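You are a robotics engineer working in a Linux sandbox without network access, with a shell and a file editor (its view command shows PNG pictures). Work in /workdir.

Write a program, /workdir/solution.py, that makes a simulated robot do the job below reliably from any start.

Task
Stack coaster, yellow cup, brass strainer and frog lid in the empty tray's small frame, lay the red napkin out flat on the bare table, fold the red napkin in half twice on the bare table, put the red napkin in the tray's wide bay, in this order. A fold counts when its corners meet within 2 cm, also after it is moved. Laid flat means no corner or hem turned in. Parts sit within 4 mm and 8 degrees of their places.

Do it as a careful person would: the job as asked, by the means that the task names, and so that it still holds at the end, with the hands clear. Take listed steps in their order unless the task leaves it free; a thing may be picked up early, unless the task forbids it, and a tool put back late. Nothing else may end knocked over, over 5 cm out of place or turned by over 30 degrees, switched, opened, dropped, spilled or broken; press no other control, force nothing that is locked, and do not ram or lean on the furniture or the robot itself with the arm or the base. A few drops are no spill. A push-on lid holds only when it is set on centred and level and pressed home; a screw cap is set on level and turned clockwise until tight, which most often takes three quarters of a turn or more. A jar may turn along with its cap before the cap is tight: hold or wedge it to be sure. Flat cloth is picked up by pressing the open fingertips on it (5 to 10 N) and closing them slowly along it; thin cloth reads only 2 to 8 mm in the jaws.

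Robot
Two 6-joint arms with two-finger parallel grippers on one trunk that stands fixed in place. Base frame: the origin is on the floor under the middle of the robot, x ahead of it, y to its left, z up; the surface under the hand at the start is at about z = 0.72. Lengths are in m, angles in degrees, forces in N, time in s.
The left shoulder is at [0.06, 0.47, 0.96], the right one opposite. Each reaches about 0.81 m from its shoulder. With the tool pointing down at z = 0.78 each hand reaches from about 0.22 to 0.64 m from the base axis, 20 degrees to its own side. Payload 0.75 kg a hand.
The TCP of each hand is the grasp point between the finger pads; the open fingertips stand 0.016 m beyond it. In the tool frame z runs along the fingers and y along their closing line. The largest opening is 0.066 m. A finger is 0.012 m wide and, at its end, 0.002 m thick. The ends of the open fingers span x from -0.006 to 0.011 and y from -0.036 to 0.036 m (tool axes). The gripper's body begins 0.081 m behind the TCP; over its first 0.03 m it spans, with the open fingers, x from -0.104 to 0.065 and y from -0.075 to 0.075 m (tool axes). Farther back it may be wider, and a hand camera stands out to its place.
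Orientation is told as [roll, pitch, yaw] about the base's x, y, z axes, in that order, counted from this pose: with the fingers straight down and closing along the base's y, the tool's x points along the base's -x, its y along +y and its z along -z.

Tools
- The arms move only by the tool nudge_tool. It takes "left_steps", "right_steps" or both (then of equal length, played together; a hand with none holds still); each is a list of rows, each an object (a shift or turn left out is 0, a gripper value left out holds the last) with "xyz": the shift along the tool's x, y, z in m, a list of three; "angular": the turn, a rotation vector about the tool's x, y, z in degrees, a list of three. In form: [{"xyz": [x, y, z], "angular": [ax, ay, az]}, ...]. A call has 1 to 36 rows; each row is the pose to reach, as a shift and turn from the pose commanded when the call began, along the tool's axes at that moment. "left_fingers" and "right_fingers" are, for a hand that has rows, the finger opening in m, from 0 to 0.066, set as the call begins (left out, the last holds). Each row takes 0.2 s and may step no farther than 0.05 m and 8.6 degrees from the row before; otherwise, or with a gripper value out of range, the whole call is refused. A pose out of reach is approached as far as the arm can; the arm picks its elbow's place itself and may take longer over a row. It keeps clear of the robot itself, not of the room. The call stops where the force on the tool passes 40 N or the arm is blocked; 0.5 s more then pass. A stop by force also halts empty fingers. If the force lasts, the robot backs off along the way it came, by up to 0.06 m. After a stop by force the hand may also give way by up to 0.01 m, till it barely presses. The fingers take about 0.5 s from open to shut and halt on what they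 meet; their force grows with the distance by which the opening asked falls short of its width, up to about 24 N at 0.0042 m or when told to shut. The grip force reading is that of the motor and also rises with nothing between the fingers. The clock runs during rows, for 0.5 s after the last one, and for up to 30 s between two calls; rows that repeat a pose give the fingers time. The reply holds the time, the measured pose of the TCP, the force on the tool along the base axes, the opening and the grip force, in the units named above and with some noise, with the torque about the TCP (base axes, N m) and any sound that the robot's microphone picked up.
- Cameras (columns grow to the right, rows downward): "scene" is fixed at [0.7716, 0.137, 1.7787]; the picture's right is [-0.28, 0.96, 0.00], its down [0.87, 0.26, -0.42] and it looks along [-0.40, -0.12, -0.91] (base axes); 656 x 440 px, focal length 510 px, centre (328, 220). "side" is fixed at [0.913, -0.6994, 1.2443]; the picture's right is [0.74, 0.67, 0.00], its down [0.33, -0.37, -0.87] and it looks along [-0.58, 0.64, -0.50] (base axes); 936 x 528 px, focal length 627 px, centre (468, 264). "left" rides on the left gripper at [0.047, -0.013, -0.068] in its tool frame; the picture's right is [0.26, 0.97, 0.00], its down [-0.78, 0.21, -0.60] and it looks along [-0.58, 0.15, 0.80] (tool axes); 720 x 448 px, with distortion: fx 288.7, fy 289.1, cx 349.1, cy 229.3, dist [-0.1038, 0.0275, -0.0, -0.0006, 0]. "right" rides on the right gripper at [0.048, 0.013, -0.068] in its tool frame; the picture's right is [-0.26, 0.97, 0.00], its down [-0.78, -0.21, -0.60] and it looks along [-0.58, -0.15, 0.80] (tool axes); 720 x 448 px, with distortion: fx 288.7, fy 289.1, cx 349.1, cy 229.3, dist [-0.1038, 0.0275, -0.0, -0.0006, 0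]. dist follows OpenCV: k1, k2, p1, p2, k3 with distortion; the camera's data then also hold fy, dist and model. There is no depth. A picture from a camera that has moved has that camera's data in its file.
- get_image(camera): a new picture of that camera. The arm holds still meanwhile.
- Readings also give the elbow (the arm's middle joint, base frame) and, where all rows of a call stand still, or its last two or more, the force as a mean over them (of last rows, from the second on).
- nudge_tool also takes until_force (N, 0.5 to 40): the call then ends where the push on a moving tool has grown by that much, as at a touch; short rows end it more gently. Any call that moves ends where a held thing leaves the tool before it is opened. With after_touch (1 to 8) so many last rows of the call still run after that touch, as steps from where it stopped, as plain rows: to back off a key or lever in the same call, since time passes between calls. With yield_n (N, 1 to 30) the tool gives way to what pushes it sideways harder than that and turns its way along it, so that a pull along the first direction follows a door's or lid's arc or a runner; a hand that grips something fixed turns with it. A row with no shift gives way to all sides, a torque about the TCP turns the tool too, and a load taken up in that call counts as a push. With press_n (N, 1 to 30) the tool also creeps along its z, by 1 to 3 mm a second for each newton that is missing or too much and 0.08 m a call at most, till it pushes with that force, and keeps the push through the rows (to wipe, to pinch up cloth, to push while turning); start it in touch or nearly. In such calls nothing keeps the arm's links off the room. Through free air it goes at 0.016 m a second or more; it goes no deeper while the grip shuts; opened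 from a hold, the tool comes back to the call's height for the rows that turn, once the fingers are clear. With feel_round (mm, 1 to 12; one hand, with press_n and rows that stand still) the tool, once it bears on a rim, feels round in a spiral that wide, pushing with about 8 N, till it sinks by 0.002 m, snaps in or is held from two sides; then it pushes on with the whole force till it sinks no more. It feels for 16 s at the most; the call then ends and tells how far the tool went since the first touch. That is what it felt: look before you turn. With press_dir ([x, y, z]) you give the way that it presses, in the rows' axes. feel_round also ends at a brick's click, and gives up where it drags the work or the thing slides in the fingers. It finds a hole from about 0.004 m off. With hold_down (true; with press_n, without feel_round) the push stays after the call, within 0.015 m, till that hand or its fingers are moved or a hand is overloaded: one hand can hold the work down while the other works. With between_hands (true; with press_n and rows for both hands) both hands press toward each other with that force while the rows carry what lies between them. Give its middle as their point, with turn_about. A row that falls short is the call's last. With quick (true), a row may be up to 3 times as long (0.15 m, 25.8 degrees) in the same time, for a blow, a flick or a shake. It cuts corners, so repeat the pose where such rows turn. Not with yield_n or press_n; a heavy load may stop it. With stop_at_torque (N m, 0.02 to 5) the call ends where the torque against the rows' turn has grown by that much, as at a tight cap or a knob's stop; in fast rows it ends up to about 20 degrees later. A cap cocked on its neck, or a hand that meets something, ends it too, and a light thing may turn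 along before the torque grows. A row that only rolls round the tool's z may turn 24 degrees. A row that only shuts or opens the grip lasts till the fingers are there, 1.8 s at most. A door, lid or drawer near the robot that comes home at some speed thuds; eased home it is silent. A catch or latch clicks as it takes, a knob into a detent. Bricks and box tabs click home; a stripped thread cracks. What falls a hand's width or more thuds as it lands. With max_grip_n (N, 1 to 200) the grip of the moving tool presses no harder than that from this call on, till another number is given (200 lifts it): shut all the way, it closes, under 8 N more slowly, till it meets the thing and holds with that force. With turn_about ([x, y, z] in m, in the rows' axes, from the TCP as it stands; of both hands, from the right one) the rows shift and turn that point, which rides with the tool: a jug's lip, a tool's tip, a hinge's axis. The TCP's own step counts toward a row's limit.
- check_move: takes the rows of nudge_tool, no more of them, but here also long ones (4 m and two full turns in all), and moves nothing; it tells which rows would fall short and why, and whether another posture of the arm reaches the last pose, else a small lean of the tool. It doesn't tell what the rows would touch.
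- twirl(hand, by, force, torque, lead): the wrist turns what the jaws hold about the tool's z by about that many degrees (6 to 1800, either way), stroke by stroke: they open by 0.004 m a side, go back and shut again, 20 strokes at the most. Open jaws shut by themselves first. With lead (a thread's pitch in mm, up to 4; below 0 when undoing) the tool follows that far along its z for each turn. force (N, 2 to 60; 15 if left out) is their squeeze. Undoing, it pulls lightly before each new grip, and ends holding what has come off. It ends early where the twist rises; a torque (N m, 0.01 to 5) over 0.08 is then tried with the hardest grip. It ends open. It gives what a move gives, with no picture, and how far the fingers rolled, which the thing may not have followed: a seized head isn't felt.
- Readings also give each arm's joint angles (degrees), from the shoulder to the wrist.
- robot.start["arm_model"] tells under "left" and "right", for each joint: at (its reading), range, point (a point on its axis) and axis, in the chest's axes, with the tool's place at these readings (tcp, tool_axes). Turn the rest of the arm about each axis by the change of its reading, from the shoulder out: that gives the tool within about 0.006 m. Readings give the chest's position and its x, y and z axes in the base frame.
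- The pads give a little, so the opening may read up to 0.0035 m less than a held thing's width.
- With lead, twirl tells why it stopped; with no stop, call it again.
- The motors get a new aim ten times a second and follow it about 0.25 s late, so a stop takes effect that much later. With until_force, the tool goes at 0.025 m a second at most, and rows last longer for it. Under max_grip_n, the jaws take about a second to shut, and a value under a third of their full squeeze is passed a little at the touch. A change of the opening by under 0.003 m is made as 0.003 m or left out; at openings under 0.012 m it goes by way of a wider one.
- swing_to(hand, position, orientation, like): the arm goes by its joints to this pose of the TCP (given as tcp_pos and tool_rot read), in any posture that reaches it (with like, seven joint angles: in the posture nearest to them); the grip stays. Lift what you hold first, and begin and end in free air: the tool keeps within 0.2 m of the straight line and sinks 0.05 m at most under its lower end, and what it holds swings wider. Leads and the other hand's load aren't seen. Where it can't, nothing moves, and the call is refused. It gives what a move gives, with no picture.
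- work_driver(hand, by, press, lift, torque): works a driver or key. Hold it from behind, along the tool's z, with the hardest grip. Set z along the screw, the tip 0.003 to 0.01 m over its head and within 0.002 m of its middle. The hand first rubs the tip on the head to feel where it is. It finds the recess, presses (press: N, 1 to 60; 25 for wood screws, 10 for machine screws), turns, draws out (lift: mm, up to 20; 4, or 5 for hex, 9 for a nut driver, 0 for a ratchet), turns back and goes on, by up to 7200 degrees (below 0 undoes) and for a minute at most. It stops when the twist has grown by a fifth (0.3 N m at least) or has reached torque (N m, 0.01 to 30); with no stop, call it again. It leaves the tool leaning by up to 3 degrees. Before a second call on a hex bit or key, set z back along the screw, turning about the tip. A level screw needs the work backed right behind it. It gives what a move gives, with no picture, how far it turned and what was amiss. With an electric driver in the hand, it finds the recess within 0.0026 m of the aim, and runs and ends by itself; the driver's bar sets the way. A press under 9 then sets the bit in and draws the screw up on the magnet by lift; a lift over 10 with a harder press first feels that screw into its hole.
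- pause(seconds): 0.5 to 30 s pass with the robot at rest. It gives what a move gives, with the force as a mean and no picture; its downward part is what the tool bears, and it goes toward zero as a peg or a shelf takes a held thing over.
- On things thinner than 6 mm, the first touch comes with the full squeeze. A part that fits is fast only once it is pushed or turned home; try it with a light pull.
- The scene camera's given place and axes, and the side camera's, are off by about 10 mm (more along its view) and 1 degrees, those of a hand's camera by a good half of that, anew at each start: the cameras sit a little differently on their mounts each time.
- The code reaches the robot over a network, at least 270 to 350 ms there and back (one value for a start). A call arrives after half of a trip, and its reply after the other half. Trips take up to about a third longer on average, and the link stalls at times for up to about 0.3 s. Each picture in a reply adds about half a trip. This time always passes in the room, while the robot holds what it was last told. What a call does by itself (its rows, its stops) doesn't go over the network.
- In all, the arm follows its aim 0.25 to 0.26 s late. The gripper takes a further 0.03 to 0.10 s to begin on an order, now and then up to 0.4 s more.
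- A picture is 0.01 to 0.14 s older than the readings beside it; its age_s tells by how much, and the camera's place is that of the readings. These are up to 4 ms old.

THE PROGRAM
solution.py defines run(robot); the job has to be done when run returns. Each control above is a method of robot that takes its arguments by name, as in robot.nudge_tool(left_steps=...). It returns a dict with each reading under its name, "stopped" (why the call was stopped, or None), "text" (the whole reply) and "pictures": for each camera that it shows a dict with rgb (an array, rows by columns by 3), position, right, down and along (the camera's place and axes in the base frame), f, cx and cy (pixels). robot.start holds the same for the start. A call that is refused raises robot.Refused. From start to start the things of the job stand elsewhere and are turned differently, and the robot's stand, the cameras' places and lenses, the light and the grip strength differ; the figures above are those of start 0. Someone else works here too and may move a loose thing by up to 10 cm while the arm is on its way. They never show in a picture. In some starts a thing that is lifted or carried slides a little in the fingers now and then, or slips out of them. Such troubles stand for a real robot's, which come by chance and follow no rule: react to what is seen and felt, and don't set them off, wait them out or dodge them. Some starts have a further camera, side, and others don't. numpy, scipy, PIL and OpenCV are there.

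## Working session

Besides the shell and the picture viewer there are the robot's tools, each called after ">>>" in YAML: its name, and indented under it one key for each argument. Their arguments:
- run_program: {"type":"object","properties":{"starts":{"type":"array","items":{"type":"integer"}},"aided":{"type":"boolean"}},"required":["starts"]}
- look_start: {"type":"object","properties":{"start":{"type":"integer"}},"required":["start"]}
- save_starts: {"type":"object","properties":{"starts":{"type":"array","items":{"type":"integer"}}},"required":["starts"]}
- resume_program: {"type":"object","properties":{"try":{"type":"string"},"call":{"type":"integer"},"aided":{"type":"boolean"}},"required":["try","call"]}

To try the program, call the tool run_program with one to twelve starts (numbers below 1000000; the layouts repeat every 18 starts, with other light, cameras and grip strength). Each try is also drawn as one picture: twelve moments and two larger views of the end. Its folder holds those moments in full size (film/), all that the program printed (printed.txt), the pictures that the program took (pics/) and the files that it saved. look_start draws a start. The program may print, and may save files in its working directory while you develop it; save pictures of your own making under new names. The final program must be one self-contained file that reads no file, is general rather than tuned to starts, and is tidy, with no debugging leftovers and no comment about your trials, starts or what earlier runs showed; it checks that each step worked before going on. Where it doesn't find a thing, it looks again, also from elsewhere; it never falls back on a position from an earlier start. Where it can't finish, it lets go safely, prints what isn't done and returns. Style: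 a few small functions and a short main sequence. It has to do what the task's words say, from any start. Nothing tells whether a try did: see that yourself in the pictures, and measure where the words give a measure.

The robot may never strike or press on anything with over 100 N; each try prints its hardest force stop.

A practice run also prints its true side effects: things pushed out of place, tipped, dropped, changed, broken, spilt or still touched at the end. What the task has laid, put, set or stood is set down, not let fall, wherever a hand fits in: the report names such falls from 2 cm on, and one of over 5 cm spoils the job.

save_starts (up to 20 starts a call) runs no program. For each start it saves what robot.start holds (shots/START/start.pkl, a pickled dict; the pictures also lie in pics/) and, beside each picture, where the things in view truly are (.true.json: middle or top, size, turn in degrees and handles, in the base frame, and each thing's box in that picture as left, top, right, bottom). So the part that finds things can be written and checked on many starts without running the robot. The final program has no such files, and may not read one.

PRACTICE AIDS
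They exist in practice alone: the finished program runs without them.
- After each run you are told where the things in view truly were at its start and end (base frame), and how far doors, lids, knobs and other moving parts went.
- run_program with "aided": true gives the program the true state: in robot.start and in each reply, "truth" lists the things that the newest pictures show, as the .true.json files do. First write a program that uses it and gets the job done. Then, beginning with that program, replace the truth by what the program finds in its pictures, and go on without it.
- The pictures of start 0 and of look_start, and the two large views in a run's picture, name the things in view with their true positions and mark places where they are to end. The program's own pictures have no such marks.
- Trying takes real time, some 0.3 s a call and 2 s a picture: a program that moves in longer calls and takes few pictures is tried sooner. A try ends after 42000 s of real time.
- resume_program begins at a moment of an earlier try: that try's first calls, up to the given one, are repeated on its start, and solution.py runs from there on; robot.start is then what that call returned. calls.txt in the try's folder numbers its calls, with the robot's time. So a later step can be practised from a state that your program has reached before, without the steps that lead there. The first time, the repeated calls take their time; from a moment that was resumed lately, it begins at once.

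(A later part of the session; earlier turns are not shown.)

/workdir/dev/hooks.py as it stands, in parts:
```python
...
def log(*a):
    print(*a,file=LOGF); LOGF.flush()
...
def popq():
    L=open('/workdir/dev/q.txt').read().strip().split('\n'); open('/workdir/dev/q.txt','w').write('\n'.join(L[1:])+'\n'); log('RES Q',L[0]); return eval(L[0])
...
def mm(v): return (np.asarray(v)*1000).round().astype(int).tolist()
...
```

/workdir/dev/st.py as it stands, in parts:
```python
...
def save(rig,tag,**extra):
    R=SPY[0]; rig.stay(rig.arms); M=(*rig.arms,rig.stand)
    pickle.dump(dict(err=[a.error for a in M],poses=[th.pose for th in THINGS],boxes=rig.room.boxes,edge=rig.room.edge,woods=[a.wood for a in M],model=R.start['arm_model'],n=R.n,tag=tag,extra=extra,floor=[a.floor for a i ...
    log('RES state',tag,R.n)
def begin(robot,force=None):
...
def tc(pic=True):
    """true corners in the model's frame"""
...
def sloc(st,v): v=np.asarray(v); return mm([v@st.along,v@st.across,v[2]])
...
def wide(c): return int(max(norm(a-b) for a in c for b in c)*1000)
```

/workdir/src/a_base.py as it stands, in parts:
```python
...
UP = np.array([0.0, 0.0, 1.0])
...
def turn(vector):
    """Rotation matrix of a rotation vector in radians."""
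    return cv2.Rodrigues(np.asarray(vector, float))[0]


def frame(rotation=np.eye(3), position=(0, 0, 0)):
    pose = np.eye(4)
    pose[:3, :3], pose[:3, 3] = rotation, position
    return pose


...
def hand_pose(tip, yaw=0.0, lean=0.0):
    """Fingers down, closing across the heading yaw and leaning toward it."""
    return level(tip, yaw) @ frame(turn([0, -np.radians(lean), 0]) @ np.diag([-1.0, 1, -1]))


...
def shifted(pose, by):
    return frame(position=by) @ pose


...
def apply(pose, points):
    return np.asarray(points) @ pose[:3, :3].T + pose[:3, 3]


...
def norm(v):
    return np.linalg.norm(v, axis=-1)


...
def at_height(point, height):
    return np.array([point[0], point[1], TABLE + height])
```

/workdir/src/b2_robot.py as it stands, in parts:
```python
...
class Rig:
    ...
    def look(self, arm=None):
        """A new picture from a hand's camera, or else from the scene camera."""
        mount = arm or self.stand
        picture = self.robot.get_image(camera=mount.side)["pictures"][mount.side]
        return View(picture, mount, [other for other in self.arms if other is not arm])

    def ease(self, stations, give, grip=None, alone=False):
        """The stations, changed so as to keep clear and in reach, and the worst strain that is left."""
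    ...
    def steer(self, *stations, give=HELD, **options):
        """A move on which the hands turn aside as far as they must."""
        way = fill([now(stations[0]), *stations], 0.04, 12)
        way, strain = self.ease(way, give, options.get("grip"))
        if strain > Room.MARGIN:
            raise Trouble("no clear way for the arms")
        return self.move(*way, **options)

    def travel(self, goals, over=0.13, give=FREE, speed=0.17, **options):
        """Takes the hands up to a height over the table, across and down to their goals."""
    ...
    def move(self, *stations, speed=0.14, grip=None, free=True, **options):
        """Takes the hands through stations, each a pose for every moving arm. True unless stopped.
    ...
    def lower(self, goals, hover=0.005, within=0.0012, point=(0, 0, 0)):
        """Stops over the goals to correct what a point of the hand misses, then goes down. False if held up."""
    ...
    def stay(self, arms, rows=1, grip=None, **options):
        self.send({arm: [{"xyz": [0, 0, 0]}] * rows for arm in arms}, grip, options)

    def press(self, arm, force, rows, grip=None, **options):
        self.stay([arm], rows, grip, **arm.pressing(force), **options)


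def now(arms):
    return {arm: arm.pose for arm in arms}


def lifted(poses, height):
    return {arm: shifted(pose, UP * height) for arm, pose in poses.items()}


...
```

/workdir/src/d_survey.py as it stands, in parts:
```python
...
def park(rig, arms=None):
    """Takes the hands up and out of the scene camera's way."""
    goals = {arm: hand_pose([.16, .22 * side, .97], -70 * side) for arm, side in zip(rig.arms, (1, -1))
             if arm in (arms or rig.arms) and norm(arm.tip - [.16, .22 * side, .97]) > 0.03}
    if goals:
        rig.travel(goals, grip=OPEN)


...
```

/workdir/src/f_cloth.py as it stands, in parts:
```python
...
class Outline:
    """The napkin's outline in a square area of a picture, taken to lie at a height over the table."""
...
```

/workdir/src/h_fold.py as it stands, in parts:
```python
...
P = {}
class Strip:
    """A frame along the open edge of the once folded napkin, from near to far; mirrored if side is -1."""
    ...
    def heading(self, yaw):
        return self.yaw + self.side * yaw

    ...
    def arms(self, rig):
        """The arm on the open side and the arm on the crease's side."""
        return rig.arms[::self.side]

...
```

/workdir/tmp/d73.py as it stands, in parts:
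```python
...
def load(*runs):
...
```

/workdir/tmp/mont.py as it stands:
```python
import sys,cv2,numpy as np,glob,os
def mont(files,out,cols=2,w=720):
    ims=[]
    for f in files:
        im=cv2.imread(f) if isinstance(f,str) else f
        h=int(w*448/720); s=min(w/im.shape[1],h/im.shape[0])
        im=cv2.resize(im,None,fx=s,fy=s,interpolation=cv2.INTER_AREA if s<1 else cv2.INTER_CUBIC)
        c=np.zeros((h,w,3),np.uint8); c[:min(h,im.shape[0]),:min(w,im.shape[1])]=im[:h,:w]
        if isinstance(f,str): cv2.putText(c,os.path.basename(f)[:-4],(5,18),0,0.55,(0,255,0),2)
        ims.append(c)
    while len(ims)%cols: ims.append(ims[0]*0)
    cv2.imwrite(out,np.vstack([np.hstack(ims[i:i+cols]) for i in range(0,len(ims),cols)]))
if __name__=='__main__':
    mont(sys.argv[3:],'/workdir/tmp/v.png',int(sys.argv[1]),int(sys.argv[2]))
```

```bash
cd /workdir && cat src/e_stack.py dev/st.py dev/log1.py dev/x11.py build.sh r.sh
```

```text
# ---------------------------------------------------------------- the stack

# Height of the fingertips over a part's foot when it is held, and of its foot over the table in the stack.
GRIP = {COASTER: .0038, CUP: .031, STRAINER: .0235, LID: .0035}
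SEAT = {COASTER: .006, CUP: .020, STRAINER: .048, LID: .0735}
# How much of a part's outline shows clearly when it sits in its place.
CLEARLY = {COASTER: .64, CUP: .72, STRAINER: .35, LID: .65}
NO_WAY = 1e4


def seat(part):
    """The part's pose in the stack."""
    return TRAY.pose @ frame(position=[0, -.094, SEAT[part]])


def grip_pose(part, place, yaw, lean):
    sine = np.sin(np.radians(lean))
    return hand_pose(place + UP * (GRIP[part] + .007 * abs(sine)) + toward(yaw) * .006 * sine, yaw, lean)


def easiest(rig, arm, part, pose, lean, slack):
    """The heading at which the arm grips a part in this pose most easily, and what that costs."""
    outward = heading(pose[:3, 3] - arm.shoulder)
    turns = np.arange(-90, 91, 10) if part.round else np.add.outer([0, 180], [-slack, 0, slack]).ravel()
    yaws = outward + wrap(turns + (0 if part.round else heading(pose[:3, 0]) - outward))
    poses = [shifted(grip_pose(part, pose[:3, 3], yaw, lean), UP * rise) for yaw in yaws for rise in (0, .05)]
    over = rig.room.arm_strain(arm, np.array(poses), OPEN)[1].reshape(len(yaws), -1).max(1)
    costs = 3000 * np.maximum(over + .012, 0) + np.abs(yaws - outward) / 10 + NO_WAY * (over > .003)
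    costs += 0 if part.round else 2 * np.abs(wrap(turns, 180))
    return costs.min(), yaws[costs.argmin()]


def plan_grip(rig, part, start, goal):
    """The cost, arm, lean and headings of the best grip to take a part up and set it down at the goal."""
    plans = []
    for arm in rig.arms:
        for lean in range(-40, 56 if part is CUP else 46, 5):
            (cost, take), (more, put) = easiest(rig, arm, part, start, lean, 9), easiest(rig, arm, part, goal, lean, 0)
            plans.append((cost + more + abs(lean - 5) + 20 * (arm is rig.right), arm, lean, take, put))
    return min(plans, key=lambda plan: plan[0])


def mark(rig, part):
    """Tells the room where a part stands."""
    top = part.hull[:, 2].max() + 0.025 * (part is LID)
    rig.room.put(part.name, part.place + UP * top / 2, [*part.half, top / 2], part.yaw)


def find_again(rig, part):
    """Looks for a part that is not where it was, first with the scene camera, then with the hands'."""
    park(rig)
    for arm in (None, *rig.arms):
        if arm:
            rig.travel({arm: aimed(at_height(TRAY.place + [.12, -.2, 0], 0), heading(TRAY.place - arm.shoulder), 20, .25)})
        view = rig.look(arm)
        if find_parts(view, [part], DISH.place - [.25, .1, 0], TRAY.place + [.38, .2, 0]):
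            stacked = norm((part.place - seat(part)[:3, 3])[:2]) < .03
            part.put(shifted(part.pose, UP * (SEAT[part] if stacked else .007) * (rig.room.top_near(part.place, 0) > TABLE)))
            if part.fit([view]) > 0.3:
                return
        park(rig)
    raise Trouble(f"cannot find the {part.name}")


def still_there(part, view):
    """Refines a part's place in a picture. False if it is not to be seen near where it was."""
    before = part.pose
    part.put(before, part.LYING / 6)
    return part.fit([view]) > 0.25 and norm(part.place - before[:3, 3]) < 0.012


def holds(arm):
    return 0.046 < arm.width < 0.059


def take(rig, arm, part, yaw, lean):
    """Looks at a part on the way down to it, grips and lifts it. False if it had moved or is not held."""
    for rise in (.1, .02 + part.height):
        pose = shifted(grip_pose(part, part.place, yaw, lean), UP * rise)
        rig.travel({arm: pose if rise < .1 else aimed(pose[:3, 3] - UP * rise, yaw, lean, rise)},
                   over=.13 * (rise == .1), grip=OPEN)
        if not still_there(part, rig.look(arm)):
            return False
    goal = {arm: grip_pose(part, part.place, yaw, lean)}
    if rig.move(lifted(goal, .025), speed=0.07) and rig.lower(goal, within=.002):
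        rig.stay([arm], grip=0, max_grip_n=22)
    part.in_hand = np.linalg.inv(arm.pose) @ part.pose
    rig.move(lifted(now([arm]), .025), speed=0.06, grip=None if holds(arm) else OPEN)
    return holds(arm)


def in_hand(rig, arm, part):
    """Measures how the part sits in the fingers."""
    part.put(arm.pose @ part.in_hand, part.LOOSE * (1 if part.round else np.array([1, .3, 1, .2, 1, .3])))
    if part.fit([rig.look(arm)], (24, 16, 10, 6, 4, 3)) > 0.25:
        part.in_hand = np.linalg.inv(arm.pose) @ part.pose


def carry(rig, arm, part, end):
    """Takes the held part low over whatever is in its way, to just above the hand's end pose."""
    way = [now([arm]), *fill([now([arm]), {arm: arm.halfway(arm.pose, end)}, {arm: end}], 0.02, 12)]
    feet = [(station[arm] @ part.in_hand)[:3, 3] for station in way]
    tops = [min(rig.room.top_near(foot, part.half.max() + .035), TABLE + .085) for foot in feet]
    rig.steer(*[lifted(station, top + .018 - foot[2]) for station, foot, top in zip(way, feet, tops)],
              give=(0.003, 10, 10, 5), speed=0.12)


def set_down(rig, arm, part, goal, yaw):
    """Carries the held part to its goal and sets it down there. False if it is lost on the way."""
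    def hand(rise):
        spin = yaw + 90 - heading((goal @ np.linalg.inv(part.in_hand))[:3, 1])
        spin = spin if part.round else 180 * round(spin / 180)
        return {arm: shifted(goal @ level([0, 0, 0], spin) @ np.linalg.inv(part.in_hand), UP * rise)}

    carry(rig, arm, part, hand(0)[arm])
    clear = rig.room.top_near(goal[:3, 3], 0) - goal[2, 3]
    for rise in (.024, .012):
        if not holds(arm):
            return False
        rig.move(hand(clear + rise), speed=0.06)
        in_hand(rig, arm, part)
    for attempt in range(3):
        rig.lower(hand(.002 * (part is LID)), min(clear, .003) + .005, .0008, part.in_hand[:3, 3])
        if norm((arm.pose @ part.in_hand - goal)[:2, 3]) < .0014:
            break
    held = holds(arm)
    part.put(arm.pose @ part.in_hand)
    rig.stay([arm], grip=arm.width + .008)
    rig.move(lifted(now([arm]), .02), speed=0.04)
    rig.move(lifted(now([arm]), .03), grip=OPEN)
    return held


def drag(rig, part, goal):
    """Draws a flat part over the table with shut fingertips."""
    arm = rig.left
    touch = unit(at_height(arm.shoulder - part.place, -TABLE)) * .01 + UP * part.hull[:, 2].max()
    outward, places = heading(part.place - arm.shoulder), np.linspace(part.place, goal[:3, 3], 5)
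    way, strain = min((rig.ease([{arm: hand_pose(place + touch, outward + side, 30)} for place in places], HELD, 0)
                       for side in (0, 45, 90)), key=lambda way: max(way[1], .002))
    if strain > Room.MARGIN:
        raise Trouble(f"cannot reach the {part.name}")
    rig.travel({arm: way[0][arm] @ frame(position=[.01, 0, -.07])}, grip=OPEN)
    if still_there(part, rig.look(arm)):
        rig.move(lifted(way[0], .02), lifted(way[0], .003), grip=0, speed=0.04)
        rig.press(arm, 4, 4)
        rig.move(*[lifted(station, arm.tip[2] - way[0][arm][2, 3]) for station in way[1:]], speed=0.04, **arm.pressing(4))
        rig.steer(lifted(now([arm]), .04), speed=0.08)


def bring_nearer(rig, part):
    """Moves a part that no hand can take to the stack to a free spot from which one can."""
    options = []
    for way in range(90, 300, 30):
        for distance in np.arange(.025, .23, .025):
            goal = shifted(part.pose, toward(way) * distance)
            if max(rig.room.top_near(point, .012) for point in apply(goal, part.hull[4::9])) == TABLE:
                cost = plan_grip(rig, part, goal, seat(part))[0] + 200 * distance
                options.append((cost + (plan_grip(rig, part, part.pose, goal)[0] if part.round else 0), goal))
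            elif not part.round:
                break
    cost, goal = min(options, key=lambda option: option[0], default=(NO_WAY, None))
    if cost >= NO_WAY:
        raise Trouble(f"cannot reach the {part.name}")
    if part.round:
        shift(rig, part, goal, *plan_grip(rig, part, part.pose, goal)[1:])
    else:
        drag(rig, part, goal)


def shift(rig, part, goal, arm, lean, taken, put):
    park(rig, [other for other in rig.arms if other is not arm])
    return take(rig, arm, part, taken, lean) and set_down(rig, arm, part, goal, put)


def seated(rig, arm, part, within):
    """Measures a part on the stack from two sides, and tells whether it sits in its place."""
    goal, views = seat(part), []
    outward = heading(goal[:3, 3] - arm.shoulder)
    for side in (-45, 35):
        rig.travel({arm: aimed(goal[:3, 3] + UP * part.height, outward + side, 0, .085)}, over=0)
        views.append(rig.look(arm))
    TRAY.put(TRAY.pose, TRAY.LYING / 4)
    TRAY.fit([view.without(part) for view in views])
    sway = .12 if part is CUP else .005
    part.put(seat(part), np.array([.003, .003, .001, sway, sway, .03]))
    clear = part.fit(views, (8, 5, 4, 3)) > CLEARLY[part]
    if clear and norm(part.error[:2]) < within and norm(part.error[3:5]) < .056 and abs(part.error[5]) < .02:
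        return True
    guesses = []
    for by in [0 * UP] + [toward(way) * far for way in range(0, 360, 60) for far in (.007, .015)]:
        part.put(shifted(seat(part), by), part.LOOSE * [1, 1, .3, 1, 1, 1])
        guesses.append((part.fit(views), part.pose))
    part.put(max(guesses, key=lambda guess: guess[0])[1])
    return False


def stack(rig, part):
    """Puts one part on the stack."""
    for other in PARTS:
        mark(rig, other)
    del rig.room.boxes[part.name]
    for attempt in range(8):
        cost, *plan = plan_grip(rig, part, part.pose, seat(part))
        if cost >= NO_WAY:
            bring_nearer(rig, part)
        if cost >= NO_WAY or not shift(rig, part, seat(part), *plan):
            find_again(rig, part)
        elif seated(rig, plan[0], part, .0028 + .0002 * attempt):
            return mark(rig, part)
    raise Trouble(f"the {part.name} does not sit in its place")
# ---- states and cloth logging
def skey(r): return f"/workdir/states/{r['t']:.1f}_{r['left_joint angles'][0]:.0f}_{r['right_joint angles'][1]:.0f}.pkl"
def save(rig,tag,**extra):
    R=SPY[0]; rig.stay(rig.arms); M=(*rig.arms,rig.stand)
    pickle.dump(dict(err=[a.error for a in M],poses=[th.pose for th in THINGS],boxes=rig.room.boxes,edge=rig.room.edge,woods=[a.wood for a in M],model=R.start['arm_model'],n=R.n,tag=tag,extra=extra,floor=[a.floor for a in rig.arms],play=[a.play for a in rig.arms],sent=[a.sent for a in rig.arms]),open(skey(R.last),'wb'))
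    log('RES state',tag,R.n)
def begin(robot,force=None):
    R=Spy(robot); SPY.append(R)
    if R.start['t']<1: return R,Rig(R),None,{}
    import glob
    key=lambda f:np.array([float(x) for x in f.split('/')[-1][:-4].split('_')])
    fs=sorted(glob.glob('/workdir/states/*.pkl'),key=lambda f:np.abs(key(f)-key(skey(R.start))).sum())
    if force: fs=glob.glob(f'/workdir/states/{force}*.pkl')
    log('state file',fs[0],skey(R.start))
    S=pickle.load(open(fs[0],'rb')); R.start=dict(R.start); R.start['arm_model']=S['model']; rig=Rig(R); R.n=S['n']
    for a,e,w in zip((*rig.arms,rig.stand),S['err'],S['woods']): a.error,a.wood=e,w
    for th,p in zip(THINGS,S['poses']): th.put(p)
    for a,p,s in zip(rig.arms,S.get('play',[]),S.get('sent',[])):
        if not force: a.play,a.sent=p,s
    for a,f in zip(rig.arms,S.get('floor',[])): a.floor=f
    rig.room.boxes,rig.room.edge=S['boxes'],S['edge']
    return R,rig,S['tag'],S['extra']
HAS={}
def tc(pic=True):
    """true corners in the model's frame"""
    R=SPY[0]
    if pic:
        if HAS.get('side',True):
            try: R.get_image(camera='side')
            except Exception: HAS['side']=False; R.n-=0
        if not HAS.get('side',True): R.get_image(camera='scene')
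    if 'red napkin' not in R.T: return np.zeros((4,3))
    g=(TRAY.place-tfoot(TRAY))*[1,1,0]
    return np.array(R.T['red napkin']['own_corners'])+np.nan_to_num(g)
def tn(): t=SPY[0].T.get('red napkin',{}); return t.get('lies_open'),t.get('top_z')
def sloc(st,v): v=np.asarray(v); return mm([v@st.along,v@st.across,v[2]])
def nearest(c,p): return int(np.argmin(norm((c-p)[:,:2])))
def wide(c): return int(max(norm(a-b) for a in c for b in c)*1000)
def h_draw(r,rig): c=tc(); log('RES draw',mm(c),tn())
wrapfn('draw_out',h_draw)
def h_over(r,rig,arms=None):
    c=tc(False); log('RES  overview area',round(r.area,4),'tips',[(nearest(c,t[0]),mm(t[0]-c[nearest(c,t[0])])[:2],round(t[1])) for t in r.tips()],tn())
wrapfn('overview',h_over)
def h_close(r,rig,corners,w):
    c=tc(False); log('RES  close',r and [(a.side[0],nearest(c,t[0]),mm(t[0]-c[nearest(c,t[0])]),round(t[1])) for a,t in r.items()])
wrapfn('close_ups',h_close)
def h_sweep(r,rig,goals,w):
    c=tc(); log('RES  sweep',r,[(a.side[0],a.width,show(g),mm(a.tip-g[:3,3]),[mm((p-a.tip)@a.pose[:3,:3]) for p in c if norm(p-a.tip)<.05]) for a,g in goals.items()])
wrapfn('sweep',h_sweep)
def h_spread(r,rig,site): c=tc(); log('RES spread',sides(c),tn())
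wrapfn('spread',h_spread)
def h_lay(r,rig): c=tc(False); log('RES laid',mm(norm(r-np.roll(r,1,0))),mm(norm(r-np.roll(r,2,0))[:2]),'true',*sides(c),tn(),[mm(p-c[nearest(c,p)])[:2] for p in r])
wrapfn('lay_out',h_lay)
def h_plan(r,rig): log('RES strip',r.origin[:2],r.yaw,r.side); HAS['strip']=r
wrapfn('plan_strip',h_plan)
def h_hang(r,rig,start,st): c=tc(); log('RES half',round(r,4),[a.width for a in rig.arms])
wrapfn('hang_and_land',h_hang)
def h_lower(r,rig,m,y):
    c=tc(False); st=HAS['strip']; E=r[2][::-1]; log('RES lower',[(sloc(st,p-st.origin)[:2],sloc(st,p-c[nearest(c,p)])[:2]) for p in E]); HAS['low']=[nearest(c,p) for p in E]
wrapfn('lower_hem',h_lower)
def h_f1(r,rig,corners):
    if r is None: return log('RES F1 none')
    c=tc(); out=[]
    for b in HAS['low'][::-r.side]:
        t=min((i for i in range(4) if i not in HAS['low']),key=lambda i:norm(c[i]-c[b])); out.append((sloc(r,c[b]-r.origin),sloc(r,c[t]-c[b])))
    log('RES F1 (bottom, top-bottom) near',*out[0],'far',*out[1],round(r.yaw))
wrapfn('fold_once',h_f1)
def h_crease(r,rig,st): tc(); a=st.arms(rig)[1]; log('RES  crease',r,a.width,sloc(st,a.tip-st.origin),show(a.pose))
wrapfn('pinch_crease',h_crease)
def h_far(r,rig,arm,guess): c=tc(arm is not None); i=np.argsort(norm((c-r)[:,:2]))[:2]; log('RES  far',norm((r-guess)[:2])>0,mm(r-guess)[:2],[mm(c[k]-r) for k in i])
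wrapfn('far_corner',h_far)
def h_f2(r,rig,st):
    if r is None: return log('RES F2 none')
    c=tc(); log('RES F2',wide(c),[sloc(st,p-r) for p in c[np.argsort(c[:,2])]])
wrapfn('fold_again',h_f2)
def h_pat(r,rig,arm,tip,out,floor=0): c=tc(); log('RES pat',wide(c),mm((c[np.argsort(c[:,2])]-tip)@level([0,0,0],out-45)[:3,:3]))
wrapfn('pat',h_pat)
def h_stow(r,rig,tip,out): park(rig); c=tc(); log('RES STOW',r,wide(c),mm(c[np.argsort(c[:,2])]-apply(TRAY.pose,[0,.044,0])))
wrapfn('stow',h_stow)
def run(robot):
    global HOLD
    P.update(popq() if robot.start['t']>1 else {}); STOP=P.get('stop')
    R,rig,tag,X=begin(robot,P.get('force'))
    try:
        if tag is None:
            survey(rig)
            for p in PARTS: stack(rig,p)
            park(rig); rig.look(); log('RES final',[trel(p)[:2] for p in PARTS]); tag='stacked'; save(rig,tag)
        if tag=='stacked' and STOP!=tag:
            X['corners']=lay_out(rig); tag='laid'; save(rig,tag,**X)
        if tag=='laid' and STOP!=tag:
            st=fold_once(rig,X['corners'])
            if st is None: raise Trouble('f1')
            X['strip']=(st.origin,st.yaw,st.side); tag='once'; save(rig,tag,**X)
        if tag=='once' and STOP!=tag:
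            st=Strip(*X['strip']); X['far']=fold_again(rig,st)
            if X['far'] is None: raise Trouble('f2')
            tag='twice'; save(rig,tag,**X)
        if tag=='twice' and STOP!=tag:
            st=Strip(*X['strip']); pat(rig,st.arms(rig)[0],X['far'],st.heading(45)); stow(rig,X['far'],st.heading(45)); save(rig,'stowed',**X)
    except Trouble as e: log('RES Trouble',e); tc()
    except Exception: log('RES Error',traceback.format_exc()[-600:])
    dump(R)
#!/bin/sh
# usage: build.sh [dev main]; without argument: the final program
cd /workdir
if [ -n "$1" ]; then cat src/*.py dev/hooks.py "$@" > solution.py; else cat src/*.py > solution.py; fi
python3 -m py_compile solution.py && wc -l solution.py
#!/bin/sh
cd /workdir; for r in $(ls -d runs/* | tail -$1); do echo $r; grep -E "^RES|Error|Trouble|blocked|out of reach" $r/dev.txt $r/printed.txt -h | cut -c1-240; done; python3 tmp/cr.py "$@"
```

```bash
cd /workdir && cat dev/hooks.py | head -140; cat tmp/cr.py; for r in 086 087 088; do ls runs/${r}_start1/pics | tr '\n' ' '; echo; done; grep -n "RES" runs/088_start1/dev.txt | cut -c1-200
```

```text
# ---- dev hooks
import re, pickle, os, time, builtins, traceback
np.set_printoptions(precision=4,suppress=True,linewidth=200)
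T0=time.time(); LOGF=open('dev.txt','w')
def log(*a):
    print(*a,file=LOGF); LOGF.flush()
class Spy:
    def __init__(s,robot):
        s.r=robot; s.start=robot.start; s.Refused=robot.Refused; s.n=0; s.T={}; s.last=robot.start; s.see(robot.start); s.pics=[]
    def see(s,r):
        for t in r.get('truth',[]) or []: s.T[t['name']]=t
    def nudge_tool(s,**k):
        s.n+=1; r=s.r.nudge_tool(**k); s.see(r); s.last=r
        hs=[h for h in ('left','right') if h+'_steps' in k]
        log(f"#{s.n} t={r['t']} rt={time.time()-T0:.0f}",len(k[hs[0]+'_steps']),{a:b for a,b in k.items() if 'steps' not in a},*[f"{h[0]}:{r[h+'_tcp_pos']}{r[h+'_tool_rot']} F{r[h+'_force']} w{r[h+'_grip_width']}" for h in hs],r['stopped'] or '',[l for l in r['text'].split('\n') if not re.match(r't:|(left|right)_(tcp_pos|tool_rot|force|torque|grip_width|grip_force|joint angles|elbow):|chest |stops so|\w+ joints allow',l)] or '')
        return r
    def get_image(s,**k):
        s.n+=1; r=s.r.get_image(**k); s.see(r); log(f'#{s.n} pic',k)
        s.pics.append((s.n,k['camera'],{a:b for a,b in s.last.items() if a not in('pictures','arm_model')},{a:b for a,b in r['pictures'][k['camera']].items() if a!='rgb'},r.get('truth')))
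        return r
    def __getattr__(s,a):
        def f(**k):
            s.n+=1; r=getattr(s.r,a)(**k); log(f'#{s.n}',a,r['text'][:300] if a=='check_move' else ''); return r
        return f
def load_cal(rig,run):
    for arm in rig.arms:
        p=pickle.load(open(f'/workdir/{run}/p2_{arm.side}.pkl','rb'))[0]
        arm.error=np.r_[p[:6],p[18:21],p[6:12]]
        arm.error[4]+=p[16]*0.0
def nap(R,*cams):
    for c in cams or ['scene']: R.get_image(camera=c)
    t=R.T['red napkin']; log('NAP',t['own_corners'],t['lies_open'],t['top_z']); return np.array(t['own_corners'])
JL=[]
_move=Rig.move
def _spy_move(self,*st,**k):
    pre={a:(a.joints.copy(),a.play.copy()) for a in st[0]}; ok=_move(self,*st,**k)
    for a,g in st[-1].items():
        log('   miss',a.side[0],((a.tip-g[:3,3])*1000).round(1))
    return ok
Rig.move=_spy_move
def devrig(robot,run='runs/003_start0',start=0):
    R=Spy(robot)
    if 'arm_model' not in R.start:
        log('no arm model'); R.start=dict(R.start); R.start['arm_model']=pickle.load(open(f'/workdir/shots/{start}/start.pkl','rb'))['arm_model']
    rig=Rig(R)
    if run: load_cal(rig,run)
    import glob,json
    T={t['name']:t for f in glob.glob(f'/workdir/shots/{start}/pics/*.true.json') for t in json.load(open(f))['things']}
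    t=np.array(T['guest tray']['centre']); d=T['bamboo dish']; room=rig.room
    room.put('tray',t,[.095,.14,.008]); room.put('stack',[t[0],t[1]-.0915,.775],[.026,.026,.055])
    room.put('dish',d['centre'],[.086,.086,.011],d['yaw']); room.put('crate',[t[0]+.115+.2,t[1]+.04+.2,.875],[.2,.2,.155])
    return R,rig
def diag(c,i):
    d=unit(unit((c[i-1]-c[i])*[1,1,0])+unit((c[(i+1)%4]-c[i])*[1,1,0])); return d
def sides(c): return (norm((c-np.roll(c,-1,0))[:,:2])*1000).round(), (norm((c-np.roll(c,2,0))[:2,:2])*1000).round()
def hview(R,arm): return View(R.get_image(camera=arm.side)['pictures'][arm.side],arm)
def redpts(v,h=.002):
    t=v.tints-v.mount.wood; m=((t[...,0]-t[...,1]>.3)&(v.rgb[...,0]>50)&(t[...,1]<.05)).astype(np.uint8); m=cv2.morphologyEx(m,cv2.MORPH_OPEN,np.ones((3,3)))
    cs=cv2.findContours(m,cv2.RETR_EXTERNAL,cv2.CHAIN_APPROX_NONE)[0]
    return v.ground(max(cs,key=cv2.contourArea)[:,0],h)
def popq():
    L=open('/workdir/dev/q.txt').read().strip().split('\n'); open('/workdir/dev/q.txt','w').write('\n'.join(L[1:])+'\n'); log('RES Q',L[0]); return eval(L[0])
EDGE=.011; FLOOR={'left':.0005,'right':.005}
def cpose(p,yaw,lean):
    g=hand_pose(np.zeros(3),yaw,lean); return shifted(g,np.array(p)-apply(g,[EDGE,0,0]))
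def spose(a,corner,yaw,lean,bite,z=0):
    for le in np.arange(lean,61,2.):
        inn=min(.017,.003/np.tan(np.radians(max(le,1))))
        g=cpose(at_height(np.array([corner[0],corner[1],0])+toward(yaw)*(bite-inn),FLOOR[a.side]+z),yaw,le)
        if norm(apply(g,[0,0,-.216])-a.shoulder)<.572: return g
    log('RES FAR',a.side,corner,yaw,z); return g
def up(G,z): return {a:shifted(g,UP*z) for a,g in G.items()}
def dsweep(R,rig,G,w=.05,press=6,pic=False,**k):
    rig.move(up(G,.06),up(G,.02),grip=w); rig.move(up(G,-.001),speed=.05,free=False)
    for a,g in G.items():
        d0=(a.tip-g[:3,3])*1000
        rig.press(a,press,3); d1=(a.tip-g[:3,3])*1000
        if pic: R.get_image(camera=a.side)
        rig.press(a,press,2,0)
        log('RES sweep',a.side,d0.round(),d1.round(),((a.tip-g[:3,3])*1000).round(),'w',a.width)
        if pic: R.get_image(camera=a.side)
    return all(a.width>.0006 for a in G)
def pair(rig,mid,psi,half,z,lean,bite=.023,spread=45):
    """poses that put the held corners at mid +- half across heading psi"""
    mid=np.array([mid[0],mid[1],0]); le=lean if np.ndim(lean) else (lean,lean)
    return {a:spose(a,mid+s*half*toward(psi+90),psi-s*spread,l,bite,z) for a,s,l in zip(rig.arms,(1,-1),le)}
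def seecorner(R,a,guess,yaw,h=.004,r=.05):
    P=redpts(hview(R,a),h); P=P[norm((P-guess)[:,:2])<r]; p=P[np.argmin(P@toward(yaw))]; log('RES see',a.side,((p-guess)*1000).round()[:2]); return p
def scenepts(R):
    return redpts(View(R.get_image(camera='scene')['pictures']['scene'],Stand()))
def span(rig): return norm(rig.left.tip-rig.right.tip)
def rpose(a,p,yaw,lean):
    """nearest pose in reach"""
    best=None
    for dy in (0,10,-10,20,-20,30,-30,40,-40):
        for le in np.arange(lean,50,3.):
            g=hand_pose(p,yaw+dy,le)
            if norm(apply(g,[0,0,-.216])-a.shoulder)<.57:
                cost=abs(dy)+1.2*(le-lean)
                if best is None or cost<best[0]: best=(cost,g)
                break
    if best is None: log('RES FAR',a.side,p); return g
    return best[1]
def tips(rig,mid,psi,half,z,lean,spread=45):
    return {a:rpose(a,at_height(np.array([*mid[:2],0])+s*half*toward(psi+90),z+FLOOR[a.side]),psi-s*spread,lean) for a,s in zip(rig.arms,(1,-1))}
def spread4(c): return (max(norm(a-b) for a in c for b in c)*1000).round(), ((c-c.mean(0))*1000).round().tolist()
def tilted(tip,yaw,to,tilt):
    """heading yaw, fingers tilted toward heading `to`"""
    return frame(turn(-toward(to+90)*np.radians(tilt))@hand_pose(tip,yaw)[:3,:3],tip)
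def mm(v): return (np.asarray(v)*1000).round().astype(int).tolist()
def loc(v,psi): return mm(np.asarray(v)@level([0,0,0],psi)[:3,:3])
def show(P):
    z=P[:3,2]; return f"hd{heading(P[:3,1])-90:.0f} t{np.degrees(np.arccos(min(1,-z[2]))):.0f}>{heading(z):.0f}"
_ease=Rig.ease
def _spy_ease(self,st,*a,**k):
    e,w=_ease(self,st,*a,**k); log('RES STRAIN' if w>.003 else '   ease',round(w*1000,1),[show(p) for p in e[-1].values()]); return e,w
Rig.ease=_spy_ease
def rolled(a,low,h,tilt,w,cam=1):
    """lower fingertip at low, pointing toward heading h"""
    v=toward(h)*np.cos(np.radians(tilt))+UP*np.sin(np.radians(tilt))
    return tilted(np.array(low)+v*(w/2+.002),h+90*cam,h,tilt)
NAMES={'guest tray':TRAY,'bamboo dish':DISH,'wooden coaster':COASTER,'yellow guest cup':CUP,'brass strainer':STRAINER,'frog lid':LID}

TN={v:k for k,v in NAMES.items()}; SPY=[]
def tfoot(th):
    t=SPY[0].T.get(TN[th]); return np.array([*t['centre'][:2],t['foot_top_z'][0]]) if t else np.full(3,np.nan)
def trel(th):
    """true foot relative to the true seat"""
    t=SPY[0].T.get(TN[th]); return mm(tfoot(th)-tfoot(TRAY)-[0,-.094,SEAT[th]]),t.get('tilt'),round(wrap(t['yaw']+90,180),1) if th is COASTER else ''
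def wrapfn(name,after):
    f=globals()[name]
    def g(*a,**k):
        try: r=f(*a,**k)
        except Trouble as e: log('RES',name,'Trouble',e); raise
        try: after(r,*a,**k)
        except Exception: log('RES hookerr',traceback.format_exc()[-300:])
        return r
    globals()[name]=g
def dump(R): pickle.dump(({k:v for k,v in R.start.items() if k!='pictures'},R.pics),open('log.pkl','wb'))
import sys,glob
from PIL import Image,ImageDraw
# cr.py NRUNS NPICS COLS [pattern] [width]: last pictures; side cropped to the work area
n,k,cols=map(int,sys.argv[1:4]); pat=sys.argv[4].split('|') if len(sys.argv)>4 else ['side']; w=int(sys.argv[5]) if len(sys.argv)>5 else 480; h=int(w*.66)
fs=[f for r in sorted(glob.glob('runs/*'))[-n:] for f in [f for f in sorted(glob.glob(r+'/pics/*.png'),key=lambda f:int(f.split('/')[-1].split('_')[0])) if any(p in f.split('/')[-1] for p in pat)][-k:]]
W=Image.new('RGB',(w*cols,h*((len(fs)+cols-1)//cols)))
for i,f in enumerate(fs):
    im=Image.open(f); im=im.crop((370,170,700,388)) if 'side' in f else im.crop((120,60,640,403)) if 'scene' not in f else im
    im=im.resize((w,h),Image.LANCZOS); ImageDraw.Draw(im).text((2,2),f[5:8]+' '+f.split('/')[-1][:-4],fill=(0,255,0)); W.paste(im,(w*(i%cols),h*(i//cols)))
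W.save('tmp/v.png')
314_scene.json 314_scene.png 315_scene.json 315_scene.png 318_left.json 318_left.png 319_right.json 319_right.png 327_side.json 327_side.png 332_side.json 332_side.png 334_left.json 334_left.png 335_right.json 335_right.png 340_side.json 340_side.png 343_right.json 343_right.png 352_side.json 352_side.png 353_side.json 353_side.png 
319_left.json 319_left.png 320_right.json 320_right.png 328_side.json 328_side.png 333_side.json 333_side.png 334_left.json 334_left.png 335_right.json 335_right.png 337_left.json 337_left.png 338_right.json 338_right.png 342_side.json 342_side.png 346_right.json 346_right.png 353_side.json 353_side.png 354_side.json 354_side.png 
319_left.json 319_left.png 320_right.json 320_right.png 328_side.json 328_side.png 334_side.json 334_side.png 335_left.json 335_left.png 336_right.json 336_right.png 338_left.json 338_left.png 339_right.json 339_right.png 344_side.json 344_side.png 348_right.json 348_right.png 356_side.json 356_side.png 358_left.json 358_left.png 364_side.json 364_side.png 367_scene.json 367_scene.png 370_left.json 370_left.png 371_side.json 371_side.png 381_side.json 381_side.png 387_side.json 387_side.png 390_left.json 390_left.png 396_side.json 396_side.png 406_side.json 406_side.png 
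1:RES Q dict()
3:RES strip [0.2888 0.0548] 20 1
10:RES  close [('l', 1, [2, -3, -3], -33), ('r', 2, [5, 1, 1], 60)]
26:RES  sweep True [('l', 0.0017, 'hd-43 t10>-43', [3, 0, -2], [[18, 0, -4]]), ('r', 0.0017, 'hd47 t10>47', [5, -3, -4], [[18, 4, -11]])]
41:RES half 0.123 [0.0017, 0.0014]
44:RES lower [([262, -50], [1, 10]), ([-7, -5], [5, -5])]
51:RES lower [([260, -50], [1, -14]), ([-12, -17], [4, -4])]
66:RES F1 (bottom, top-bottom) near [-5, 3, 1] [6, -2, 3] far [269, 20, 1] [-1, -18, 1] 13
68:RES state once 240
86:RES  crease True 0.0017 [17, -102, 9] hd13 t35>103
91:RES  close [('l', 3, [2, -2, 2], -30)]
102:RES  sweep True [('l', 0.0026, 'hd-32 t30>-32', [0, -4, -1], [[18, 3, -25], [23, -5, -14]])]
108:RES  far True [-6, 23] [[0, 4, 1], [-2, -11, 2]]
116:RES  far False [0, 0] [[5, 2, 1], [1, -12, 2]]
138:RES F2 50 [[9, 0, 1], [4, -13, 2], [-10, 21, 19], [-31, 5, 31]]
140:RES state twice 274
152:RES pat 46 [[9, 0, 1], [3, -12, 2], [-9, 23, 12], [-29, 8, 27]]
160:RES  close [('l', 0, [1, 1, 2], -130)]
171:RES  sweep True [('l', 0.002, 'hd58 t0>0', [1, -2, 2], [[-12, -10, 0], [0, 1, 0], [-15, 11, -13], [-3, 7, 0]])]
193:RES STOW True 199 [[-55, 96, 1], [33, -72, 9], [75, -55, 13], [-79, -8, 20]]
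195:RES state stowed 298
```

```bash
cd /workdir && python3 tmp/mont.py 3 640 runs/088_start1/pics/344_side.png runs/088_start1/pics/348_right.png runs/088_start1/pics/367_scene.png runs/086_start1/pics/352_side.png runs/088_start1/pics/358_left.png runs/088_start1/pics/390_left.png; python3 - <<'E'
import json,glob
f=glob.glob('/workdir/shots/1/pics/*scene*.true.json')[0]
for t in json.load(open(f))['things']:
    if 'napkin' in t['name']: print(t)
E
```

```text
{'name': 'red napkin', 'centre': [0.407, -0.265, 0.738], 'corners': [[0.499, -0.321, 0.725], [0.462, -0.175, 0.73], [0.319, -0.206, 0.735], [0.343, -0.345, 0.748]], 'top_z': 0.766, 'own_corners': [[0.317, -0.209, 0.749], [0.343, -0.345, 0.748], [0.499, -0.321, 0.725], [0.462, -0.175, 0.73]], 'lies_open': 0.31, 'box': [157, 147, 240, 230]}
```

View /workdir/tmp/v.png

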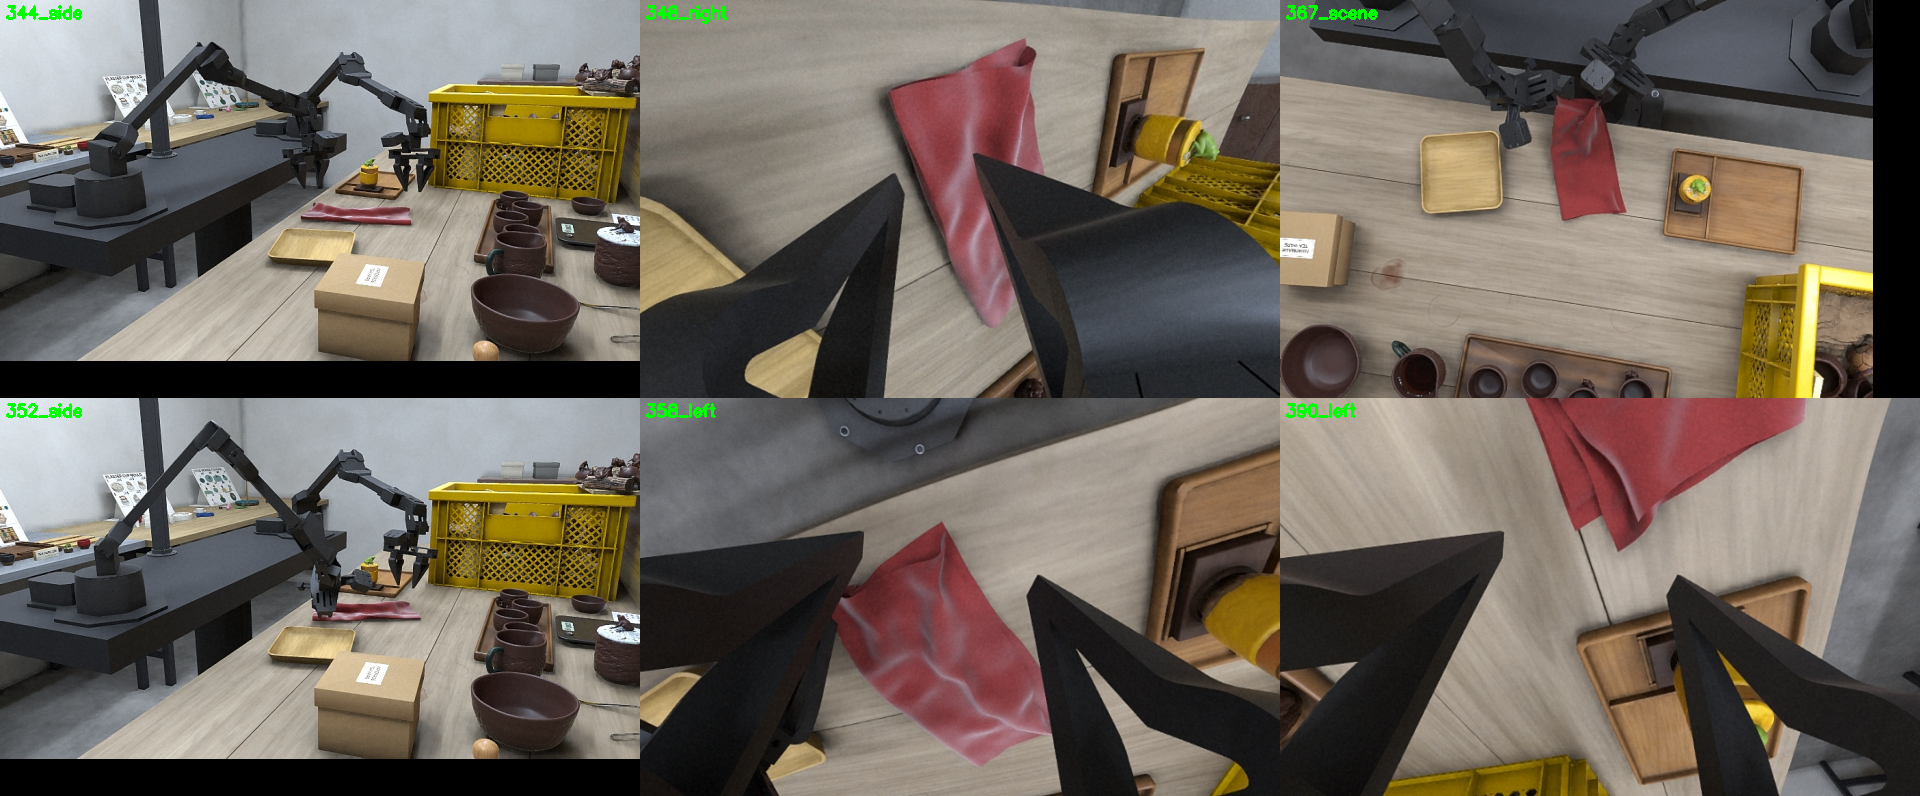

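```bash
cd /workdir && sed -n '270,345p' runs/088_start1/calls.txt | cut -c1-110 | awk 'NR%1==0' | sed -n '20,36p'; ls states; sed -n 55,70p runs/088_start1/dev.txt | cut -c1-200; cat dev/x12.py; cat dev/q.txt
```

```text
289 521.6 s get_image
290 522.1 s get_image
291 528.8 s nudge_tool
292 529.2 s get_image
293 529.7 s get_image
294 531.7 s nudge_tool
295 533.9 s nudge_tool
296 535.1 s nudge_tool
297 536.8 s nudge_tool
298 537.1 s get_image
299 538.3 s nudge_tool
300 543.0 s nudge_tool
301 543.2 s get_image
302 545.7 s nudge_tool
303 547.3 s nudge_tool
304 548.5 s nudge_tool
305 550.0 s nudge_tool
279.3_66_-15.pkl
302.1_68_-15.pkl
322.7_69_-15.pkl
359.6_69_-16.pkl
362.0_68_-17.pkl
488.6_68_-16.pkl
534.1_33_49.pkl
535.5_31_47.pkl
538.3_33_52.pkl
609.8_34_25.pkl
623.5_67_-16.pkl
663.6_68_-17.pkl
   miss r [ 0.2  0.2 -0. ]
   ease 0.3 ['hd-119 t17>-78', 'hd-32 t10>-32']
#236 t=533.9 rt=105 6 {} l:[0.5344, 0.0852, 0.7489][9.9, -15.1, -118.9] F[-10.5, 5.3, 2.8] w0.0017 r:[0.296, 0.0187, 0.7489][-2.5, -10.7, -28.5] F[-2.1, -11.7, 3.0] w0.0014  
   miss l [-2.   1.9 -3.8]
   miss r [ 0.3  0.4 -0.8]
#237 t=535.1 rt=107 1 {'left_fingers': 0.045, 'right_fingers': 0.045} l:[0.5412, 0.093, 0.7489][9.9, -15.3, -117.8] F[-8.1, 5.5, 2.3] w0.0452 r:[0.29, 0.0218, 0.7481][-2.5, -10.7, -27.9] F[1.1, 3.0, 2
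   ease 0.1 ['hd-117 t17>-79', 'hd-31 t10>-32']
#238 t=536.8 rt=108 4 {} l:[0.5466, 0.0997, 0.7946][10.0, -15.6, -117.0] F[2.4, -1.1, -5.0] w0.0452 r:[0.2827, 0.0235, 0.793][-3.0, -10.7, -27.4] F[0.3, 2.5, -5.6] w0.0447  
   miss l [ 5.7  7.  -4.3]
   miss r [-7.5  1.3 -5. ]
#239 pic {'camera': 'side'}
RES F1 (bottom, top-bottom) near [-5, 3, 1] [6, -2, 3] far [269, 20, 1] [-1, -18, 1] 13
#240 t=538.3 rt=110 1 {} l:[0.5467, 0.0994, 0.7955][10.0, -15.6, -117.1] F[3.1, -1.9, -5.5] w0.0452 r:[0.2828, 0.0239, 0.7937][-2.9, -10.7, -27.4] F[0.5, 2.3, -5.4] w0.0447  ['left_mean force: [2.87, 
RES state once 240
   ease 0.4 ['hd13 t35>103']
#241 t=543.0 rt=113 18 {'right_fingers': 0.03} r:[0.3303, -0.111, 0.8102][35.1, -0.1, 16.5] F[0.7, 0.0, 4.2] w0.0296  
def run(robot):
    R,rig,tag,X=begin(robot,'362.0'); A=rig.right
    try:
        park(rig); c=tc(); tip=c[3]; out=-45; log('RES c',mm(c)); d=toward(out); P=lambda s,z:{A:hand_pose(at_height(tip+d*s,z),out+90,0)}
        rig.travel(P(-.025,.04),grip=0.0)
        for s,rows in ((.018,3),(.024,3),(.024,36),(.024,36)):
            rig.steer(P(-.02,.04),P(-.02,.012),speed=.08); rig.move(P(s-.01,.008),P(s,.006),speed=.04,free=False)
            rig.press(A,5,rows); c=tc(); log('RES pressed',loc(c[3]-tip,out),loc(A.tip-tip,out),A.tip[2])
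            if rows>30 and HAS.get('again'):
                for _ in range(3): rig.press(A,8,36)
            HAS['again']=rows>30
            rig.steer(lifted(now([A]),.04)); c=tc(); log('RES after',loc(c[3]-tip,out),c[3][2],sides(c),tn())
    except Trouble as e: log('RES Trouble',e); tc()
    except Exception: log('RES Error',traceback.format_exc()[-600:])
```

```bash
cd /workdir
cat > dev/x13.py <<'E'
def edge_pose(place,yaw,lean):
    """lowest corner of the fingertips at place"""
    pose=hand_pose([0,0,0],yaw,lean); end=apply(pose,[[-.006,0,0],[.011,0,0]])
    return shifted(pose,place-end[end[:,2].argmin()])
def rel(st,c,o): return [sloc(st,p-o) for p in c]
def run(robot):
    P.update(popq()); R,rig,tag,X=begin(robot,P.get('force'))
    try:
        st=Strip(*X['strip']); O,C=st.arms(rig); c=tc(False) if 0 else tc()
        idx=np.argsort((c-st.origin)@st.along); near=sorted(idx[:2],key=lambda i:c[i,2]); far=sorted(idx[2:],key=lambda i:c[i,2])
        order=[near[1],near[0],far[0],far[1]]   # Tn Bn Bf Tf
        st=Strip(c[near[0]],heading(c[far[0]]-c[near[0]]),st.side); mid=norm(c[far[0]]-c[near[0]])/2+P.get('mid',0)
        log('RES c',rel(st,c[order],st.origin))
        W=P.get('w',.05); le=P.get('lean',30)
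        def poses(co,cc,z): return {O:edge_pose(st.at(mid,co,z),st.heading(-90),le),C:edge_pose(st.at(mid,cc,z),st.heading(90),P.get('lc',25))}
        rig.travel(poses(.02,-.155,.05),grip=W,over=.08)
        e=[]
        for a,g in ((O,0),(C,-.134)):
            rim=Outline(rig.look(a),st.at(mid,g),.06,.002 if a is O else .005); al,ac=((rim.rim[rim.real]-st.origin)@np.c_[st.along,st.across]).T
            k=(np.abs(np.abs(al-mid)-W/2)<.008)&(np.abs(ac-g)<.03); e.append(np.median(ac[k])); log('RES edge',a.side,mm([np.median(ac[k&(al<mid)]),np.median(ac[k&(al>mid)])]))
        G=poses(e[0]-P.get('in',.003),e[1]+P.get('inc',.004),.002)
        G,s=rig.ease([G],(0,0,15,2),W); G=G[0]
        rig.move(lifted(G,.03)); rig.lower(G,hover=.014,within=.001)
        for a in (O,C): rig.press(a,P.get('f',6),4); log('RES down',a.side,sloc(st,a.tip-G[a][:3,3]))
        rig.look(O)
        for a in (O,C)[::P.get('ord',1)]: rig.press(a,P.get('f',6),2,grip=0); log('RES shut',a.side,a.width,sloc(st,a.tip-G[a][:3,3]))
        rig.look(O); log('RES pinched',rel(st,tc()[order],st.at(mid,0)))
        H=now(rig.arms); base=H[O][:3,3]
        def at(da,z,tilt=0):
            return {a:frame(turn(np.cross(st.along,UP)*np.radians(tilt))@G[a][:3,:3],at_height(H[a][:3,3]+st.along*da,z)) for a in H}
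        rig.steer(at(0,.05),speed=.06,free=False); rig.look(O); log('RES up5',[a.width for a in rig.arms],rel(st,tc()[order],st.at(mid,0)))
        rig.steer(at(0,.14),speed=.08); log('RES hang',[a.width for a in rig.arms],rel(st,tc()[order],st.at(mid,0)))
        rig.steer(at(.04,.13),at(.03,.105),at(-.01,.085,10),at(-.05,.06,20),speed=.07); log('RES drag',rel(st,tc()[order],st.at(mid,0)))
        rig.steer(at(-.08,.035,30),at(-.1,.022,35),speed=.06); log('RES low',rel(st,tc()[order],st.at(mid,0)))
        rig.stay(rig.arms,grip=.025); rig.steer({a:shifted(a.pose,UP*.03-st.along*.025) for a in rig.arms},speed=.05); rig.steer(lifted(now(rig.arms),.05))
        c=tc(); log('RES F2',wide(c),rel(st,c[order],at_height(c.mean(0),0)))
        park(rig); rig.look(); save(rig,'tent',strip=(st.origin,st.yaw,st.side))
    except Trouble as e: log('RES Trouble',e); tc()
    except Exception: log('RES Error',traceback.format_exc()[-600:])
E
echo "dict(w=.05)" > dev/q.txt; ./build.sh dev/st.py dev/x13.py
```

```text
1666 solution.py
```

>>> resume_program:
  try: "runs/088_start1"
  call: 299
  aided: true

```text
start 1: the program ran to its end; ended at 596 s after 35 calls; force stops 0; side effects: none; picture: runs/089_start1/film.png
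truly, at the start (base frame, m): wooden coaster middle [0.575, 0.3, 0.728], turned -81.0 degrees; yellow guest cup middle [0.564, 0.192, 0.745], turned -87.0 degrees; brass strainer middle [0.48, 0.098, 0.736], turned -136.0 degrees; frog lid middle [0.374, 0.106, 0.737], turned -177.0 degrees; red napkin middle [0.407, -0.265, 0.738], its own corners [[0.317, -0.209, 0.749], [0.343, -0.345, 0.748], [0.499, -0.321, 0.725], [0.462, -0.175, 0.73]], 31% lying open; bare table top [0.493, 0.04, 0.72], turned -90.0 degrees; tray's wide bay top [0.385, 0.364, 0.726], turned -90.0 degrees; bamboo dish middle [0.41, -0.265, 0.731], turned -77.0 degrees; guest tray middle [0.385, 0.32, 0.728], turned -90.0 degrees; spare wooden slat middle [0.692, 0.385, 0.886], turned -90.0 degrees; white tea cup middle [0.702, 0.458, 0.872], turned 145.0 degrees
truly, at the end (base frame, m): wooden coaster middle [0.384, 0.22, 0.734], turned -90.0 degrees; yellow guest cup middle [0.385, 0.22, 0.765], turned -167.0 degrees; brass strainer middle [0.386, 0.221, 0.784], turned -131.0 degrees; frog lid middle [0.386, 0.222, 0.811], turned -155.0 degrees; red napkin middle [0.407, -0.028, 0.74], its own corners [[0.46, 0.028, 0.731], [0.49, -0.007, 0.739], [0.433, 0.067, 0.723], [0.395, 0.017, 0.721]], 19% lying open; bare table top [0.493, 0.04, 0.72], turned -90.0 degrees; tray's wide bay top [0.385, 0.36, 0.726], turned -90.0 degrees; guest tray middle [0.385, 0.316, 0.728], turned -90.0 degrees; bamboo dish middle [0.41, -0.265, 0.731], turned -77.0 degrees
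truly, parts that move: tea scale tare button slides from 0 (shut) to 2 (open) mm: -0 at the start, -0 to -0 on the way, -0 at the end
```

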